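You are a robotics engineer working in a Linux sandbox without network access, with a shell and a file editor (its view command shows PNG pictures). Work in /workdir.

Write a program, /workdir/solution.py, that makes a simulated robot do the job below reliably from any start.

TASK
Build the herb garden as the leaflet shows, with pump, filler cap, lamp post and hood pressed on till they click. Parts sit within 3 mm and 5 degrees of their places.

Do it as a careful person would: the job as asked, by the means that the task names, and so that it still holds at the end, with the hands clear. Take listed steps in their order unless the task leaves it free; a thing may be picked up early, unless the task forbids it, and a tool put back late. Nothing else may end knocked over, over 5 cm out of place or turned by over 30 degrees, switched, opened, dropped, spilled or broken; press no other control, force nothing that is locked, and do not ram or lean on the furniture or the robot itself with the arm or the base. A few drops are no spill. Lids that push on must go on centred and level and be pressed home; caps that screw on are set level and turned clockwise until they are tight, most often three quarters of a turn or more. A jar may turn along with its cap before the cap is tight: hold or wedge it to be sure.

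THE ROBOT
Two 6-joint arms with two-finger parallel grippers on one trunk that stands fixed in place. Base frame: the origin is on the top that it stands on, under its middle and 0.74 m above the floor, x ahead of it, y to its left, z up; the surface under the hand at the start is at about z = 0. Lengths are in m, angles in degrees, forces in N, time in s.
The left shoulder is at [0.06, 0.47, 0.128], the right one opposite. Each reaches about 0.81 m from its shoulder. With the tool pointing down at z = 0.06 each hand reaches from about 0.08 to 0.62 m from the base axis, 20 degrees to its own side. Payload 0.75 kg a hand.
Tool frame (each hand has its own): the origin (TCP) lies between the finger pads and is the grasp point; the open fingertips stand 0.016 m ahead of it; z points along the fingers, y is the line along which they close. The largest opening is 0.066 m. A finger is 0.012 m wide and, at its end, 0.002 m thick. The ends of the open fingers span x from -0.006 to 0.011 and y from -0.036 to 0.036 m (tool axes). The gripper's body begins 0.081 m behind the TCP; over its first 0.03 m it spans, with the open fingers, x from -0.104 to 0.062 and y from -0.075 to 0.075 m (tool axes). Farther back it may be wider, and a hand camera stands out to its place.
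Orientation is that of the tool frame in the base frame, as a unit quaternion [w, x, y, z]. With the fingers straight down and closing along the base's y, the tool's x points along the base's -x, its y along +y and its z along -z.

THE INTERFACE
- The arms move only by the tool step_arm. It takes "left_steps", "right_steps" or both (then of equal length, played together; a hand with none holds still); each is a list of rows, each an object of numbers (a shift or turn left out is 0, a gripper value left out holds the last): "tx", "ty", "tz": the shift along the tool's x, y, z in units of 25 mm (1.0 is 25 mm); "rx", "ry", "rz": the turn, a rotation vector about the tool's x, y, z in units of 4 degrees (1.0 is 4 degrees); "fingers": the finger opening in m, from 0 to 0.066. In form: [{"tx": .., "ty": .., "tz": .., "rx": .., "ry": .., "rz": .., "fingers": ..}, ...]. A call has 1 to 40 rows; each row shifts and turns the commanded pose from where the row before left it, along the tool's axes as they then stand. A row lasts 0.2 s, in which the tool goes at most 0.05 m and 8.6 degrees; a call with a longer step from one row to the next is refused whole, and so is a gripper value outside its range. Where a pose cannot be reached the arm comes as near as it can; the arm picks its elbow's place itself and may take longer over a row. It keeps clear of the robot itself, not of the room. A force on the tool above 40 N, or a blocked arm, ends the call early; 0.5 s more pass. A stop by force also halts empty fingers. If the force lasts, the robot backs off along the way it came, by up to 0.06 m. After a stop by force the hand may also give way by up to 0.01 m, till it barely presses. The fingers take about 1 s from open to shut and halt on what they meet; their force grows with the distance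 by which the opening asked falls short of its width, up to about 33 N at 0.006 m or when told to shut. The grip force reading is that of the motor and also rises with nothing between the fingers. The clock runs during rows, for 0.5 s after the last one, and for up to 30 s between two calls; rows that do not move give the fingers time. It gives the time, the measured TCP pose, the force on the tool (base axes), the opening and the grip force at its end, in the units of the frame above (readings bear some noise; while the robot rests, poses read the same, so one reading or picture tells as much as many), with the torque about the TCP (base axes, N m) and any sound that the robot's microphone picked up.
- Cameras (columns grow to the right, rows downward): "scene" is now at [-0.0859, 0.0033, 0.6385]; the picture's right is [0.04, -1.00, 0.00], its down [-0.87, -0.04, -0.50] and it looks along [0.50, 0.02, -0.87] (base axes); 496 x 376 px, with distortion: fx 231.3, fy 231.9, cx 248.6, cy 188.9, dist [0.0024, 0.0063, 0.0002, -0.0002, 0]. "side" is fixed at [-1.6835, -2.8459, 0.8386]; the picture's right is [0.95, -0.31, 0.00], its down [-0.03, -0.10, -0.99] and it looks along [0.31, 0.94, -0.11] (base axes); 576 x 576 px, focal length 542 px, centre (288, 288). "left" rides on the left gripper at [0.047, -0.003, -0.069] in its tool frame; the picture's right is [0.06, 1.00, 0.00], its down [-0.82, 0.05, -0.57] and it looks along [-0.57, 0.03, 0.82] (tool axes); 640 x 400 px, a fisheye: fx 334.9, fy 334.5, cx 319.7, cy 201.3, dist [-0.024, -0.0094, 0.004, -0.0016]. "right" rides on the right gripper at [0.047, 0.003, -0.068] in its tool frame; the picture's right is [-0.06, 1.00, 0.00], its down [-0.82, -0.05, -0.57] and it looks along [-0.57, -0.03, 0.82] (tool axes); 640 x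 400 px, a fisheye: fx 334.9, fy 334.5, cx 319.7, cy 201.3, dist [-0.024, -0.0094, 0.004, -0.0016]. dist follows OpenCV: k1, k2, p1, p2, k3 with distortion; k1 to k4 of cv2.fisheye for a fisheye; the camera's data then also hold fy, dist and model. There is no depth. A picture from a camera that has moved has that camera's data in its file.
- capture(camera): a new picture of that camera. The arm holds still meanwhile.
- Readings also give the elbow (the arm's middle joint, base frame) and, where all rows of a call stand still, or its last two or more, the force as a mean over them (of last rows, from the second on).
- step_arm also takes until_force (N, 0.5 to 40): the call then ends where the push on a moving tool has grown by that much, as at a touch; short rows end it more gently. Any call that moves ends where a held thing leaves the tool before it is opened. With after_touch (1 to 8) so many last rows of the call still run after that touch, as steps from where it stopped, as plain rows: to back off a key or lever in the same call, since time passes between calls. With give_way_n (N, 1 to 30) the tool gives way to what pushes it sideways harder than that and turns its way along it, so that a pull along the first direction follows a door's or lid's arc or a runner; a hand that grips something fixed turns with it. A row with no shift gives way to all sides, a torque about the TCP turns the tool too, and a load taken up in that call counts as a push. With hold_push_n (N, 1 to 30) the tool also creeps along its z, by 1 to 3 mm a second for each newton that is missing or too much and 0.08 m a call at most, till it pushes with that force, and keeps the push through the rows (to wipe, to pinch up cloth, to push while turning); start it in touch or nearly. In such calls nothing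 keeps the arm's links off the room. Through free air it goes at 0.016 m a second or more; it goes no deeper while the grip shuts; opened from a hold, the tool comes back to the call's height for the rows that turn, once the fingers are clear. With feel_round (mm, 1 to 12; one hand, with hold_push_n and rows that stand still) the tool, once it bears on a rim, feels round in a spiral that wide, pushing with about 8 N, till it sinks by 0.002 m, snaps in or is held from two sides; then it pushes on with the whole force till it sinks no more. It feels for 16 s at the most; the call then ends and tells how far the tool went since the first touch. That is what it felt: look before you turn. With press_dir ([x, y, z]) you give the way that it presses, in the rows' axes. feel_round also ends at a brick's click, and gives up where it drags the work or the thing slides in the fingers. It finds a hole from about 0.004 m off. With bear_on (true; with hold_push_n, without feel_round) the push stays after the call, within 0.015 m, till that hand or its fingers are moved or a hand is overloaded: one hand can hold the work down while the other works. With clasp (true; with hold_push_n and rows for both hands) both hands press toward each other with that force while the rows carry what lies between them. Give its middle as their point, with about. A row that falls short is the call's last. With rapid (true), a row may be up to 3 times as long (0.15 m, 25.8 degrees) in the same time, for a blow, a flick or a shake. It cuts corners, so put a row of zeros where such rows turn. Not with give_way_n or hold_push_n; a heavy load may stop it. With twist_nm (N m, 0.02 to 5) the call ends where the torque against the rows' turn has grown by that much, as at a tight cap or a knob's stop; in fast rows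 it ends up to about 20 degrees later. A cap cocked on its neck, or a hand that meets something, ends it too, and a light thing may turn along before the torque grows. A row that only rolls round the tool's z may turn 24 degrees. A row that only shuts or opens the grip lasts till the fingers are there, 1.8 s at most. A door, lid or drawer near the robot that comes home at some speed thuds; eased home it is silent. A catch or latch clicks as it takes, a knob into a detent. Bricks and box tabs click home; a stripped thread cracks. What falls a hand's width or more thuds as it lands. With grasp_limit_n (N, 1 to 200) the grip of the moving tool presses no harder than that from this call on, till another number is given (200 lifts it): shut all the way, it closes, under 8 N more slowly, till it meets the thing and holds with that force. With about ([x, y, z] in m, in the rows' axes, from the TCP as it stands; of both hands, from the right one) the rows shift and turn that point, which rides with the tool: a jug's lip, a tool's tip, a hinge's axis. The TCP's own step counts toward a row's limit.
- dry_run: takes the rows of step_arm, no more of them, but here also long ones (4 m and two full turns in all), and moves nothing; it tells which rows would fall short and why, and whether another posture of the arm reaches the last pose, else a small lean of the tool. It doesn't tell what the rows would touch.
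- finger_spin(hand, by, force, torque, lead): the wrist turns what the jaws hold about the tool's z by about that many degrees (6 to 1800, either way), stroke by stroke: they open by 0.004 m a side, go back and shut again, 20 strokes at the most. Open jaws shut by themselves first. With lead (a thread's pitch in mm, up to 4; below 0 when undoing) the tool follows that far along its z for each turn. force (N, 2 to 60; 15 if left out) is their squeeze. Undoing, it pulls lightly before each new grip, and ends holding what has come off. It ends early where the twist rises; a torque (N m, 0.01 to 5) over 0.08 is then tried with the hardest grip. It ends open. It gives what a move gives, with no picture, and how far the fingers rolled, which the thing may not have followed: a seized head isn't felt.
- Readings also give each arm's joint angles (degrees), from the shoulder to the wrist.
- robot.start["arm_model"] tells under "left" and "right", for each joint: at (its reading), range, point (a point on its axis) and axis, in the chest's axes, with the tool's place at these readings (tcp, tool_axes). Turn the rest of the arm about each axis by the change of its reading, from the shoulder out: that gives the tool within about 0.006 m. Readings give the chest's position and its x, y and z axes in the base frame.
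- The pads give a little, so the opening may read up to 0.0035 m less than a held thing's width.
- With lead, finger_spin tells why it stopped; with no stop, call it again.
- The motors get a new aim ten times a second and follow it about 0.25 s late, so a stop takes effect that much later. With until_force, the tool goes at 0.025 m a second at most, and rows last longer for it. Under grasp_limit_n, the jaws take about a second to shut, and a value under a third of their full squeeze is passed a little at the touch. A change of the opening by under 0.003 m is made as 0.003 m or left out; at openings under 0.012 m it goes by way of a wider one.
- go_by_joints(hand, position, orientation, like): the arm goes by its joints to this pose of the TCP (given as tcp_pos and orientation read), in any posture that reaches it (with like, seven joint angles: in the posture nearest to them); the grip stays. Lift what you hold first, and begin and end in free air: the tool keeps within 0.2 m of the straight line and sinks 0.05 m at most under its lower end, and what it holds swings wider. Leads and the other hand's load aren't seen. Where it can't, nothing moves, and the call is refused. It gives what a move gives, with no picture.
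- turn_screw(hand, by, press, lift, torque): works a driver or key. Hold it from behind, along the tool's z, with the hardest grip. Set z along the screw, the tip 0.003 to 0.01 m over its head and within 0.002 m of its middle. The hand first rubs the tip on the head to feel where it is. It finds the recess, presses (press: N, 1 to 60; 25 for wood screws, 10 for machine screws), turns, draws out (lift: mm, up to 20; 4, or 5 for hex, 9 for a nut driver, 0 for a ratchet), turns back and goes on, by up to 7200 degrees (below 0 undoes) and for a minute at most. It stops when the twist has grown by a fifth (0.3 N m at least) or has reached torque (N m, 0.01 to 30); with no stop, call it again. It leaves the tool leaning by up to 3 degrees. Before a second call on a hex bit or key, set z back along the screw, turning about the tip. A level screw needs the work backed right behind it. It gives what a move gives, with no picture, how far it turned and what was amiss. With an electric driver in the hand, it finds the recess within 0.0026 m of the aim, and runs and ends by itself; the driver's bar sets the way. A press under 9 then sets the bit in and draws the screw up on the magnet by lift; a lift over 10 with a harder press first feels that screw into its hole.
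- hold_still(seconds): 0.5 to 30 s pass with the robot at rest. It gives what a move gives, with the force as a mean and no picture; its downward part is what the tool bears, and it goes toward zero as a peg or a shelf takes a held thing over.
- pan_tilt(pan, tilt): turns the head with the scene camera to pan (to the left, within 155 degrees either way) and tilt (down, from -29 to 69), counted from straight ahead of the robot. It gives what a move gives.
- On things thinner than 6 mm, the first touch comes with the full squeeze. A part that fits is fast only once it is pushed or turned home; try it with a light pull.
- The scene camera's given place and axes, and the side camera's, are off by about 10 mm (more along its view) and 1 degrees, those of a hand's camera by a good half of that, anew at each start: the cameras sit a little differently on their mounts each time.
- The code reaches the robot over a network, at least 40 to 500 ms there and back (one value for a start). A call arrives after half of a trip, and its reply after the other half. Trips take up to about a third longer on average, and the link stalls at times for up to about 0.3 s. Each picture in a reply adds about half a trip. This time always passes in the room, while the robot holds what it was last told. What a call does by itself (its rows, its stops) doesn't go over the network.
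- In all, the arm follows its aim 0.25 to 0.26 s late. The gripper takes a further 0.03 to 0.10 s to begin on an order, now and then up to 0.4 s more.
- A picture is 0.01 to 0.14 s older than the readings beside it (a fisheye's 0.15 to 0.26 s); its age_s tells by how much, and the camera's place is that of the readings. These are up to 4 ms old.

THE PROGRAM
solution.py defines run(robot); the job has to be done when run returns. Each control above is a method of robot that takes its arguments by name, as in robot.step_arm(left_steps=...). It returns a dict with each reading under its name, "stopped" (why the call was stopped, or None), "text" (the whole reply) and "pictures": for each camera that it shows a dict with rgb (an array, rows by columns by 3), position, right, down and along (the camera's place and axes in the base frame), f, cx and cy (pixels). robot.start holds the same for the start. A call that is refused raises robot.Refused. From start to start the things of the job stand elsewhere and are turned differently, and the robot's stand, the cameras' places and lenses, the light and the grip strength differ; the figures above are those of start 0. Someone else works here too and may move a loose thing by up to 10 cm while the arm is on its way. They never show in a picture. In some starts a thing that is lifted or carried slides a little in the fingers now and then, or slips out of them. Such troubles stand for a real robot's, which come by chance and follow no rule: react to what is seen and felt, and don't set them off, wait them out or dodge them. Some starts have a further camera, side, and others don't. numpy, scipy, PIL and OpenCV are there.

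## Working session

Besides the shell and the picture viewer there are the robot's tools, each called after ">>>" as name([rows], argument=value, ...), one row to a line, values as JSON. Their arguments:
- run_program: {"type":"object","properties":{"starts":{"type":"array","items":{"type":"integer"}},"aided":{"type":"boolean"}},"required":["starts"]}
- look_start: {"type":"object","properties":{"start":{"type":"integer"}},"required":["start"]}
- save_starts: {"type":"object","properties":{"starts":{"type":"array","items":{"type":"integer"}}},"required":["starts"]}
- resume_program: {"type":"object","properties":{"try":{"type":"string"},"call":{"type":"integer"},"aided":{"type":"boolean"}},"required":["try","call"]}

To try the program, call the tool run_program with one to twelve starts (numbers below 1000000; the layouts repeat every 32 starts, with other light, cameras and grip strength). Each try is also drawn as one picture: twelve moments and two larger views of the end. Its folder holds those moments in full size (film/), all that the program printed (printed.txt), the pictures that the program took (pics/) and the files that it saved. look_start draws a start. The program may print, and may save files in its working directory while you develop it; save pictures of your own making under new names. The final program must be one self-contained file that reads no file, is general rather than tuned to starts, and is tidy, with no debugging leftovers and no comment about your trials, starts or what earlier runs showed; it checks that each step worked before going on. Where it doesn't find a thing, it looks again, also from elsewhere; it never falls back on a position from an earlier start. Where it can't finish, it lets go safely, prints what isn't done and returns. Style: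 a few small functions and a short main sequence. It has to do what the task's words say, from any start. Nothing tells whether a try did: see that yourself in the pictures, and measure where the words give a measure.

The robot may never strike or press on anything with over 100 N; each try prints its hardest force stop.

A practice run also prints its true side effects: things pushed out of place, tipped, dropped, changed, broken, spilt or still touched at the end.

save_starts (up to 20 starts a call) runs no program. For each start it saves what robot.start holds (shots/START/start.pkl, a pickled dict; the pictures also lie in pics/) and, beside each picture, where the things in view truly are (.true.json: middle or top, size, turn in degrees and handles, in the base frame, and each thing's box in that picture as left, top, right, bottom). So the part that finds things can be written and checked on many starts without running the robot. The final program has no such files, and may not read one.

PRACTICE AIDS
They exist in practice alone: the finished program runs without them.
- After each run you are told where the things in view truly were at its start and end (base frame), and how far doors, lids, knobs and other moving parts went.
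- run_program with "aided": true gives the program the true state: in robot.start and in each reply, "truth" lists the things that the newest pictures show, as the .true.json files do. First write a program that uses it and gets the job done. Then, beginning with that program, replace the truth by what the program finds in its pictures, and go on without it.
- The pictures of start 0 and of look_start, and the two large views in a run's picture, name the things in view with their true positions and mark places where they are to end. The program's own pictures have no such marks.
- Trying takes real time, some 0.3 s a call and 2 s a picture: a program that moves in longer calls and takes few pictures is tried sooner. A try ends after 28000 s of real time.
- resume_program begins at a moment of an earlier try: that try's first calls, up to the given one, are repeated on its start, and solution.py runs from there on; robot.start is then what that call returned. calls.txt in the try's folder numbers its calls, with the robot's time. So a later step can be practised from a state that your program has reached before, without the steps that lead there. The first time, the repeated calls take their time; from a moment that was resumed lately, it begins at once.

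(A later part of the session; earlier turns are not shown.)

View /workdir/tmp/a.png

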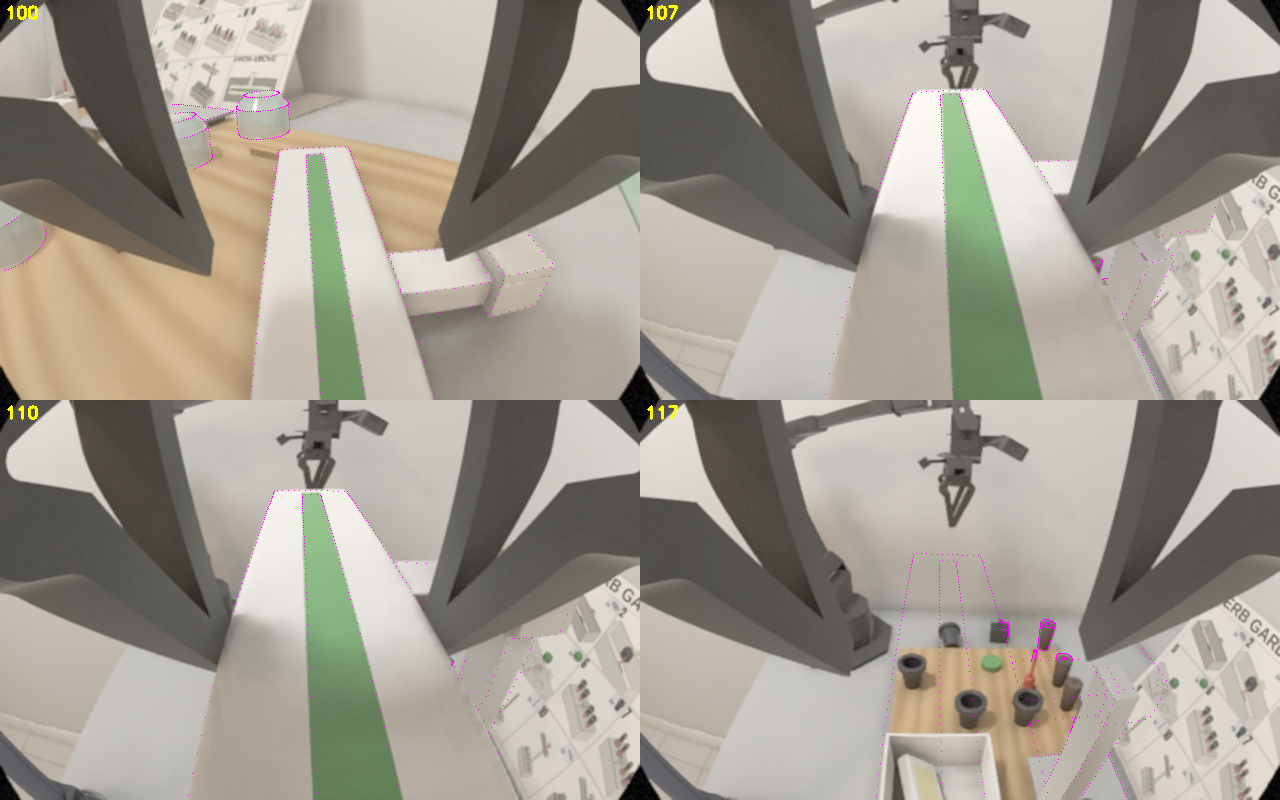

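View /workdir/runs/013_start21/film.png

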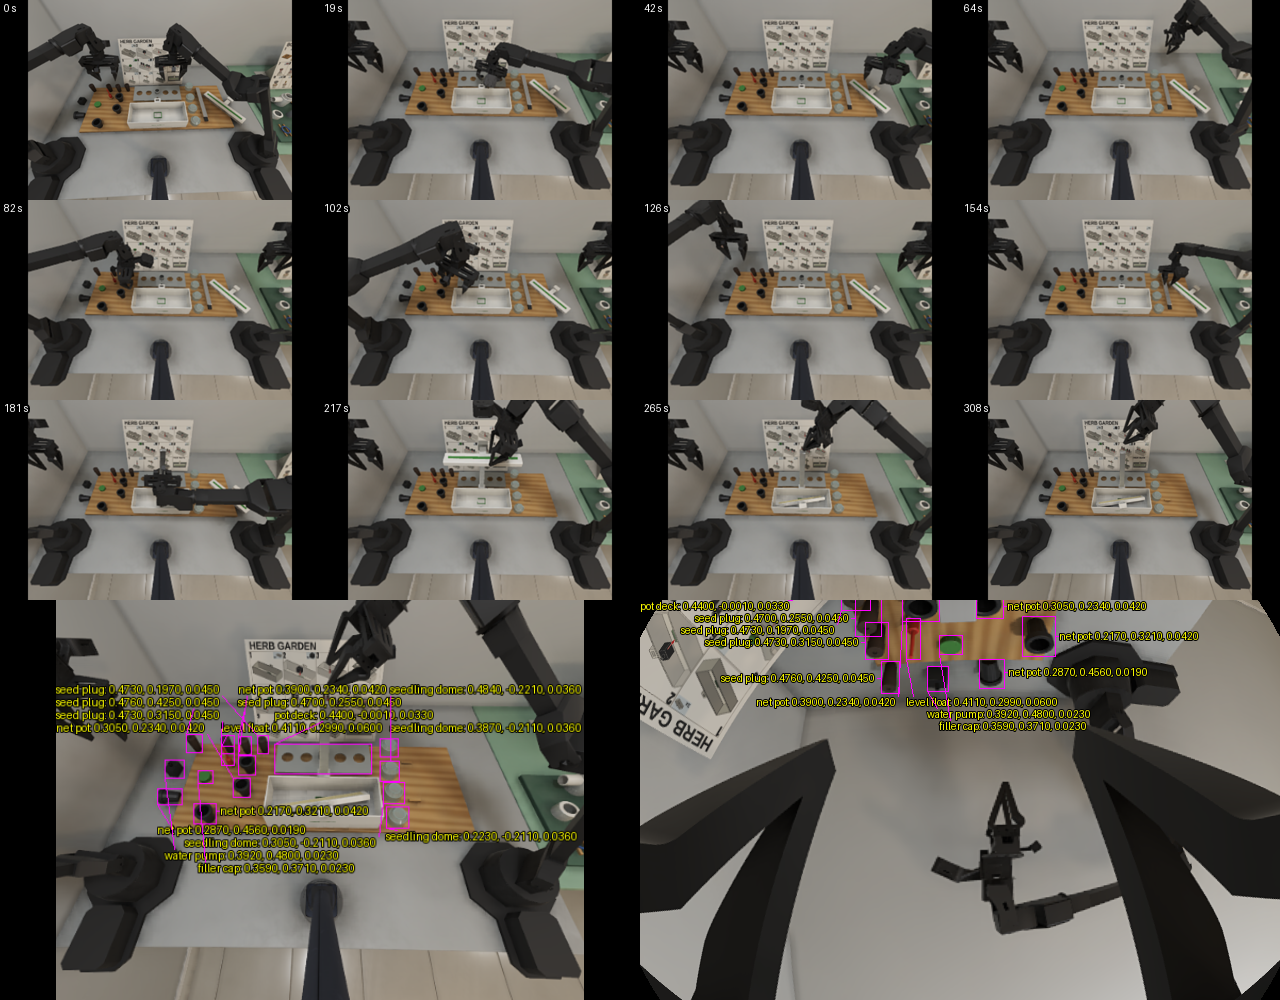

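```bash
cd /workdir; ls src dev runs; wc -l src/*.py dev/*.py
```

```text
dev:
aid.py
ba.py
ba2.py
build.sh
c1.py
c2.py
cov.py
crops.py
e1.py
e2.py
e3.py
f1.py
f2.py
f3.py
f4.py
fingfit.py
head.py
k1.py
k2.py
kin0.py
lg
lib0.py
lib1.py
m1.py
m10.py
m11.py
m2.py
m3.py
m4.py
m5.py
m6.py
m7.py
m8.py
m9.py
mod0.py
mont.py
off.py
p1.py
p2.py
p3.py
p4.py
p5.py
p6.py
q1.py
q2.py
r.py
show.py
sim.py
t1.py
t2.py
t3.py
t4.py
vis0.py
x1.py
x2.py
x3.py
x4.py

runs:
003_start0
004_start0
004_start16
004_start4
005_start0
005_start16
005_start4
006_start4
007_start21
007_start4
008_start21
009_start21
009_start28
009_start4
009_start8
010_start4
011_start4
012_start21
012_start4
013_start21

src:
a_geom.py
b_kin.py
c_view.py
d_parts.py
e_arm.py
f_plan.py
g_find.py
h_job.py
i_work.py
    69 src/a_geom.py
    54 src/b_kin.py
   275 src/c_view.py
    70 src/d_parts.py
   217 src/e_arm.py
   265 src/f_plan.py
   278 src/g_find.py
   154 src/h_job.py
   241 src/i_work.py
    21 dev/aid.py
    70 dev/ba.py
    64 dev/ba2.py
    22 dev/c1.py
    26 dev/c2.py
    18 dev/cov.py
    25 dev/crops.py
    28 dev/e1.py
    29 dev/e2.py
    32 dev/e3.py
    13 dev/f1.py
     4 dev/f2.py
    38 dev/f3.py
    13 dev/f4.py
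    76 dev/fingfit.py
    46 dev/head.py
    29 dev/k1.py
     4 dev/k2.py
    22 dev/kin0.py
    47 dev/lib0.py
    22 dev/lib1.py
    26 dev/m1.py
    11 dev/m10.py
    18 dev/m11.py
    30 dev/m2.py
    24 dev/m3.py
    53 dev/m4.py
    59 dev/m5.py
    30 dev/m6.py
    15 dev/m7.py
    20 dev/m8.py
    13 dev/m9.py
    74 dev/mod0.py
    14 dev/mont.py
    43 dev/off.py
    26 dev/p1.py
    13 dev/p2.py
    18 dev/p3.py
     7 dev/p4.py
    22 dev/p5.py
    20 dev/p6.py
    44 dev/q1.py
     8 dev/q2.py
     7 dev/r.py
     8 dev/show.py
     9 dev/sim.py
    10 dev/t1.py
    14 dev/t2.py
    26 dev/t3.py
     9 dev/t4.py
    68 dev/vis0.py
    55 dev/x1.py
    15 dev/x2.py
    20 dev/x3.py
    16 dev/x4.py
  3117 total
```

```bash
cd /workdir; cat src/a_geom.py src/b_kin.py src/c_view.py
```

```text
import math
import re
from collections import namedtuple
from functools import lru_cache

import numpy as np
import cv2
from scipy.ndimage import gaussian_filter
from scipy.spatial.transform import Rotation

X, Y, Z = np.eye(3)


# ---------------------------------------------------------------- poses

def unit(v):
    v = np.asarray(v, float)
    return v / (np.linalg.norm(v, axis=-1, keepdims=True) + 1e-12)


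def pose(position=(0, 0, 0), axes=None):
    T = np.eye(4)
    T[:3, 3] = position
    if axes is not None:
        T[:3, :3] = axes
    return T


def shift(x=0.0, y=0.0, z=0.0):
    return pose((x, y, z))


def turn(axis, degrees):
    k = unit(axis)
    K = np.array([[0, -k[2], k[1]], [k[2], 0, -k[0]], [-k[1], k[0], 0]])
    a = np.radians(degrees)
    return pose(axes=np.eye(3) + np.sin(a) * K + (1 - np.cos(a)) * K @ K)


def inverse(T):
    return pose(-T[:3, :3].T @ T[:3, 3], T[:3, :3].T)


def apply(T, points):
    return np.asarray(points) @ T[:3, :3].T + T[:3, 3]


def motion(step):
    """The pose for a shift (m) and a rotation vector (rad)."""
    return pose(step[:3], cv2.Rodrigues(np.array(step[3:6], float))[0])


def step_of(T):
    return np.r_[T[:3, 3], Rotation.from_matrix(T[:3, :3]).as_rotvec()]


def angle(u, v):
    return np.degrees(np.arccos(np.clip(unit(u) @ unit(v), -1, 1)))


def heading(v):
    return np.degrees(np.arctan2(v[1], v[0]))


def frame(position, z, y):
    """The pose with this z axis and its y axis as near as can be to y."""
    z = unit(z)
    y = unit(y - (y @ z) * z)
    return pose(position, np.column_stack([np.cross(y, z), y, z]))


# ---------------------------------------------------------------- arm kinematics

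UPPER_ARM, FOREARM, HAND = np.array([0.0595, 0, 0.3]), 0.3, 0.2
FLANGE = np.array([[0, 0, 1.0], [0, 1, 0], [-1, 0, 0]])
LOWEST = np.array([-165, -95, 12, -160, 14, -165.0])
HIGHEST = np.array([165, 66, 168, 160, 119, 165.0])


def spin(axis, degrees):
    """The rotation matrix about axis 0, 1 or 2."""
    c, s = math.cos(math.radians(degrees)), math.sin(math.radians(degrees))
    return np.array(([[1, 0, 0], [0, c, -s], [0, s, c]], [[c, 0, s], [0, 1, 0], [-s, 0, c]],
                     [[c, -s, 0], [s, c, 0], [0, 0, 1]])[axis])


def forward(q):
    """The tool's pose seen from the shoulder, for six joint angles."""
    R = spin(2, q[0]) @ spin(1, q[1])
    elbow = R @ UPPER_ARM
    R = R @ spin(1, q[2] - 90)
    wrist = elbow + FOREARM * R[:, 0]
    R = R @ spin(0, q[3]) @ spin(1, q[4]) @ spin(0, q[5]) @ FLANGE
    return pose(wrist + HAND * R[:, 2], R)


def backward(T):
    """The joint angles for a tool pose seen from the shoulder, or None beyond reach."""
    x, y, z = T[:3, 3] - HAND * T[:3, 2]
    out, upper = math.hypot(x, y), math.hypot(UPPER_ARM[0], UPPER_ARM[2])
    span, crank = math.hypot(out, z), math.atan2(UPPER_ARM[0], UPPER_ARM[2])
    if not 0.1 < span < upper + FOREARM:
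        return None
    rise = math.atan2(z, out) + math.acos((upper ** 2 + span ** 2 - FOREARM ** 2) / (2 * upper * span))
    bend = math.acos((upper ** 2 + FOREARM ** 2 - span ** 2) / (2 * upper * FOREARM))
    q = np.degrees([math.atan2(y, x), math.pi / 2 - crank - rise, crank + math.pi - bend])
    M = (spin(2, q[0]) @ spin(1, q[1] + q[2] - 90)).T @ T[:3, :3] @ FLANGE.T
    wrist = math.atan2(M[1, 0], -M[2, 0]), math.acos(max(-1, min(1, M[0, 0]))), math.atan2(M[0, 1], M[0, 2])
    return np.concatenate([q, np.degrees(wrist)])


def jacobian(q):
    """The tool's shift (m) and turn (rad) in base axes per degree of each joint."""
    T = forward(q)
    J = np.array([step_of(inverse(T) @ forward(q + 0.01 * e)) for e in np.eye(6)]).T / 0.01
    return np.vstack([T[:3, :3] @ J[:3], T[:3, :3] @ J[3:]])


def rows_along(path):
    """The rows of step_arm that lead the tool through these joint angles."""
    poses = [forward(q) for q in path]
    steps = [step_of(inverse(a) @ b) / ([0.025] * 3 + [np.radians(4)] * 3) for a, b in zip(poses, poses[1:])]
    return [dict(zip(('tx', 'ty', 'tz', 'rx', 'ry', 'rz'), map(float, step))) for step in steps]


# ---------------------------------------------------------------- pictures

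def sample(image, uv, mode=cv2.INTER_LINEAR):
    flat = np.asarray(uv, np.float32).reshape(-1, 2)
    padded = np.vstack([flat, np.zeros((1024 - len(flat) % 1024, 2), np.float32)]).reshape(-1, 1024, 2)
    values = cv2.remap(image, padded, None, mode, borderMode=cv2.BORDER_CONSTANT)
    return values.reshape((-1,) + image.shape[2:])[:len(flat)].reshape(np.shape(uv)[:-1] + image.shape[2:])


class View:
    """A picture with its camera's lens and pose; clear marks the pixels that show the room."""

    def __init__(self, picture):
        self.focal = np.array([picture['f'], picture.get('fy', picture['f'])])
        self.centre = np.array([picture['cx'], picture['cy']])
        self.fisheye = picture.get('model') == 'fisheye'
        self.bend = np.asarray(picture.get('dist', np.zeros(5)), float)
        self.pose = frame(picture['position'], picture['along'], np.array(picture['down'], float))
        self.image = cv2.GaussianBlur(picture['rgb'].astype(np.float32), (0, 0), 0.8)
        self.clear = np.zeros(self.image.shape[:2], np.uint8)
        self.clear[3:-3, 3:-3] = 1
        if self.fisheye:
            row, column = np.indices(self.clear.shape)
            self.clear[np.hypot(column - self.centre[0], row - self.centre[1]) > 325] = 0

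    @property
    def eye(self):
        return self.pose[:3, 3]

    def project(self, points):
        local = apply(inverse(self.pose), points)
        r, k = np.hypot(local[..., 0], local[..., 1]) + 1e-12, self.bend
        if self.fisheye:
            a = np.minimum(np.arctan2(r, local[..., 2]), 1.4)
            b = a * a
            a = a * (1 + b * (k[0] + b * (k[1] + b * (k[2] + b * k[3]))))
        else:
            a = np.minimum(r / np.maximum(local[..., 2], 1e-6), 2.2)
            a = a * (1 + a * a * (k[0] + a * a * k[1]))
        return self.centre + self.focal * local[..., :2] * (a / r)[..., None]

    def shows(self, uv):
        return sample(self.clear, uv, cv2.INTER_NEAREST) > 0

    def cover(self, outline, grow):
        """Marks what lies within this closed line of points as hidden."""
        points = np.vstack([np.linspace(a, b, 8) for a, b in zip(outline, np.roll(outline, -1, 0))])
        uv = [self.project(points).round().astype(np.int32)]
        cv2.fillPoly(self.clear, uv, 0)
        cv2.polylines(self.clear, uv, True, 0, 2 * grow)

    def edge_maps(self, blur):
        """For eight directions, how near each pixel is to an edge that runs that way."""
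        gx, gy = cv2.Sobel(self.image, -1, 1, 0, scale=0.125), cv2.Sobel(self.image, -1, 0, 1, scale=0.125)
        xx, yy, xy = (gx * gx).sum(2), (gy * gy).sum(2), (gx * gy).sum(2)
        size = np.sqrt(xx + yy)
        crisp = np.clip((size - cv2.blur(size, (9, 9)) - 0.7) / 3, 0, 1) * self.clear
        way = 0.5 * np.arctan2(2 * xy, xx - yy) + np.pi / 2
        disc = cv2.getStructuringElement(cv2.MORPH_ELLIPSE, (blur | 1, blur | 1))
        maps = [(255 * crisp * (np.abs(np.cos(way - k * np.pi / 8)) > 0.95)).astype(np.uint8) for k in range(8)]
        return np.array([cv2.blur(cv2.dilate(cv2.blur(m, (2, 2)), disc), (blur | 1, blur | 1)) for m in maps])


# ---------------------------------------------------------------- shapes

def rectangle(x0, x1, y0, y1, z):
    return np.array([[x0, y0, z], [x1, y0, z], [x1, y1, z], [x0, y1, z]]) / 1000


def circle(radius, z, x=0.0, y=0.0):
    a = np.arange(24) * np.pi / 12
    return np.c_[x + radius * np.cos(a), y + radius * np.sin(a), np.full(24, z)] / 1000


class Shape:
    """Convex solids and the edges that they show, built from sizes in millimetres."""

    def __init__(self, spacing, dark=False):
        self.spacing, self.dark = spacing / 1000, dark
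        self.edges = np.zeros((0, 4, 3))
        self.sharp = np.zeros(0, bool)
        self.solids = []
        self.skin = np.zeros((0, 3))

    def edge(self, a, b, face, other_face, sharp=True):
        count = max(1, round(np.linalg.norm(b - a) / self.spacing))
        points = np.linspace(a, b, 2 * count + 1)[1::2]
        rest = np.broadcast_to([unit(b - a), face, other_face], (count, 3, 3))
        self.edges = np.concatenate([self.edges, np.concatenate([points[:, None], rest], 1)])
        self.sharp = np.r_[self.sharp, np.full(count, sharp)]

    def mark(self, ring, face=Z):
        for a, b in zip(ring, np.roll(ring, -1, 0)):
            self.edge(a, b, face, face)
        return self

    def bore(self, ring):
        """The mouth of a hole, of which only the near side shows well."""
        for a, b in zip(ring, np.roll(ring, -1, 0)):
            self.edge(a, b, Z, unit(np.cross(Z, b - a)), sharp=False)
        return self

    def loft(self, low, high, drawn='low side high', solid=True):
        following = np.roll(np.arange(len(low)), -1)
        faces = unit(np.cross(low[following] - low, high - low))
        for i, j in enumerate(following):
            if 'low' in drawn:
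                self.edge(low[i], low[j], faces[i], -Z)
            if 'high' in drawn:
                self.edge(high[i], high[j], faces[i], Z)
            if 'side' in drawn:
                self.edge(low[j], high[j], faces[i], faces[j], sharp=len(low) == 4)
        if solid:
            normals = np.vstack([faces, -Z, Z])
            self.solids.append((normals, (normals * np.vstack([low, low[0], high[0]])).sum(1)))
            for ring in np.linspace(low, high, 2 + int((high - low)[0, 2] / (4 * self.spacing))):
                self.skin = np.vstack([self.skin, self.dots(ring)])
        return self

    def dots(self, ring):
        if len(ring) > 4:
            return ring[::2]
        return np.vstack([np.linspace(a, b, 1 + int(np.linalg.norm(b - a) / (4 * self.spacing)), endpoint=False)
                          for a, b in zip(ring, np.roll(ring, -1, 0))])

    def box(self, x0, x1, y0, y1, z0, z1, **how):
        return self.loft(rectangle(x0, x1, y0, y1, z0), rectangle(x0, x1, y0, y1, z1), **how)

    def cone(self, r0, r1, z0, z1, x=0.0, y=0.0, **how):
        return self.loft(circle(r0, z0, x, y), circle(r1, z1, x, y), **how)

    def distance(self, points):
        """How far the points are outside the shape at least; below zero inside it."""
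        return np.min([(points @ normals.T - offsets).max(-1) for normals, offsets in self.solids], 0)

    def hides(self, eye, points, margin=-0.0004):
        hidden = np.zeros(len(points), bool)
        for normals, offsets in self.solids:
            rate = (points - eye) @ normals.T
            t = (offsets + margin - normals @ eye) / np.where(np.abs(rate) < 1e-12, 1e-12, rate)
            enter, leave = np.where(rate < 0, t, 0).max(1), np.where(rate >= 0, t, 1).min(1)
            hidden |= np.minimum(leave, 1) > np.maximum(enter, 0)
        return hidden

    def seen_from(self, eye):
        """The edge points in sight, their directions, and the outward directions of those on the outline."""
        front = np.einsum('nk,njk->nj', eye - self.edges[:, 0], self.edges[:, 2:]) > 0
        outline = front[:, 0] != front[:, 1]
        chosen = np.flatnonzero(outline | (self.sharp & front.any(1)))
        chosen = chosen[~self.hides(eye, self.edges[chosen, 0])]
        edges = self.edges[chosen]
        return edges[:, 0], edges[:, 1], (edges[:, 2] + edges[:, 3]) * outline[chosen, None]


# ---------------------------------------------------------------- fitting shapes to pictures

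GLOOM = 60
Fit = namedtuple('Fit', 'pose information share count')


def in_sight(view, points, others):
    """Which of these points the view shows, with other things in the way."""
    seen = view.shows(view.project(points))
    if seen.any():
        middle = points[seen].mean(0) - view.eye
        width = np.linalg.norm(points[seen] - view.eye - middle, axis=1).max()
        for other in others:
            offset = other.middle - view.eye
            along = np.clip(offset @ middle / (middle @ middle), 0, 1)
            if np.linalg.norm(offset - along * middle) < other.radius + width:
                back = inverse(other.pose)
                seen &= ~other.shape.hides(apply(back, view.eye), apply(back, points))
    return seen


def edges_in_sight(shape, T, view, others=()):
    edges = shape.seen_from(apply(inverse(T), view.eye))
    seen = in_sight(view, apply(T, edges[0]), others)
    return [values[seen] for values in edges]


def match_edges(view, T, edges, reach, dark):
    """Per edge point: its pixels per step of the pose, the pixels to the picture's edge, and that edge's strength."""
    points, tangents, outward = edges
    across = unit(np.cross(points - apply(inverse(T), view.eye), tangents))
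    uv, ahead, aside = view.project(apply(T, [points, points + 1e-4 * tangents, points + 1e-4 * across]))
    along = unit(ahead - uv)
    normal = np.c_[along[:, 1], -along[:, 0]]
    scale = ((aside - uv) * normal).sum(1) / 1e-4
    offsets = np.arange(-reach - 2.0, reach + 3)
    line = uv[:, None] + offsets[:, None] * normal[:, None]
    before, middle, after = sample(view.image, [line + k * along[:, None] for k in (-1.5, 0, 1.5)])
    profile = (before + middle + after) / 3
    slope = (profile[:, 2:] - profile[:, :-2]) / 2
    size = np.linalg.norm(slope, axis=2)
    if dark:
        way = np.sign((outward * across).sum(1) * scale)[:, None]
        size = np.where(way == 0, size, np.maximum(way * slope.sum(2) / 3 - 2.5, size * (profile[:, 1:-1].mean(2) < GLOOM)))
    a, b, c = size[:, :-2], size[:, 1:-1], size[:, 2:]
    slant = np.linalg.norm(after - before, axis=2)[:, 2:-2] / 3
    strength = np.maximum(b - slant, 0) * (b >= a) * (b > c) * view.shows(line[:, 2:-2])
    place = offsets[2:-2] + np.clip(0.5 * (a - c) / np.minimum(a - 2 * b + c, -1e-6), -0.5, 0.5)
    best = np.arange(len(points)), np.argmax(np.minimum(strength, 10) * np.exp(-(1.3 * place / reach) ** 2), 1)
    return scale[:, None] * np.c_[across, np.cross(points, across)], place[best], strength[best]


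def doubt(shifts, turns):
    """The covariance of a pose, from its standard errors in millimetres and degrees."""
    return np.diag(np.r_[np.ones(3) * shifts * 0.001, np.ones(3) * np.radians(turns)] ** 2)


def carried(covariance, T):
    """The covariance of a pose, given that of another pose T that is fixed in its frame."""
    R = T[:3, :3]
    lever = np.block([[R, np.cross(np.eye(3), T[:3, 3]) @ R], [np.zeros((3, 3)), R]])
    return lever @ covariance @ lever.T


def fit_edges(edges_for, guess, views, covariance, reaches, dark=False):
    """The pose near the guess that lays the edges given by edges_for(pose, view) on those of the pictures."""
    T, prior = guess, np.linalg.inv(covariance)
    for reach in reaches:
        shown = [(view, edges_for(T, view)) for view in views]
        matches = [match_edges(view, T, edges, reach, dark) for view, edges in shown if len(edges[0])]
        if not matches:
            return Fit(guess, np.zeros((6, 6)), 0.0, 0)
        J, miss, strength = (np.concatenate(values) for values in zip(*matches))
        step, pull = np.zeros(6), prior @ step_of(inverse(guess) @ T)
        for _ in range(3):
            weight = 0.7 * (strength > 1.5) * np.minimum(strength / 8, 1) / (1 + ((miss - J @ step) * 4 / reach) ** 2)
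            information = J.T @ (J * weight[:, None])
            step = np.linalg.solve(information + prior, J.T @ (weight * miss) - pull)
        T = T @ motion(step)
    near = np.abs(miss - J @ step) < np.clip(0.0005 * np.linalg.norm(J[:, :3], axis=1), 1.2, 2)
    return Fit(T, information, float(np.mean(near & (strength > 1.5))), len(miss))


def fit(shape, guess, views, covariance, reaches=(8, 5, 3, 2), others=()):
    return fit_edges(lambda T, view: edges_in_sight(shape, T, view, others), guess, views, covariance, reaches,
                     shape.dark)


def edge_support(view, maps, edges, poses):
    """For many poses at once: how well these edge points lie on edges of the picture, and the share in view."""
    few = slice(None, None, 1 + len(edges[0]) // 120)
    ends = np.array([edges[0][few], edges[0][few] + 0.002 * edges[1][few]], np.float32)
    support, shown = [], []
    for some in np.array_split(np.asarray(poses, np.float32), 1 + len(poses) // 500):
        uv, ahead = view.project(ends[:, None] @ some[:, :3, :3].transpose(0, 2, 1) + some[:, None, :3, 3])
        way = np.round(np.arctan2(*(ahead - uv).T[::-1]).T * 8 / np.pi).astype(int) % 8
        seen = view.shows(uv)
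        column, row = (uv.round().astype(int) * seen[..., None]).transpose(2, 0, 1)
        support.append((maps[way, row, column] * seen).mean(1) / 255)
        shown.append(seen.mean(1))
    return np.concatenate(support), np.concatenate(shown)


def scatter(T, covariance, count):
    """Poses spread round T."""
    steps = np.random.default_rng(0).normal(size=(count, 6)) @ np.linalg.cholesky(covariance).T
    poses = np.tile(np.eye(4), (count, 1, 1))
    poses[:, :3, :3], poses[:, :3, 3] = Rotation.from_rotvec(steps[:, 3:]).as_matrix(), steps[:, :3]
    return T @ poses


def fit_from_afar(shape, guess, view, covariance, count=4000):
    """Like fit, for a guess that is too far off for the nearest edges to be the right ones."""
    poses = scatter(guess, covariance, count)
    support, shown = edge_support(view, view.edge_maps(15), shape.seen_from(apply(inverse(guess), view.eye)), poses)
    starts = poses[np.argsort(-support / (shown + 0.3))[:10]]
    fits = [fit(shape, T, [view], covariance, (24, 16, 12, 8, 5, 3)) for T in starts]
    best = max(fits, key=lambda found: found.share * found.count ** 0.3)
    return fit(shape, best.pose, [view], covariance)
```

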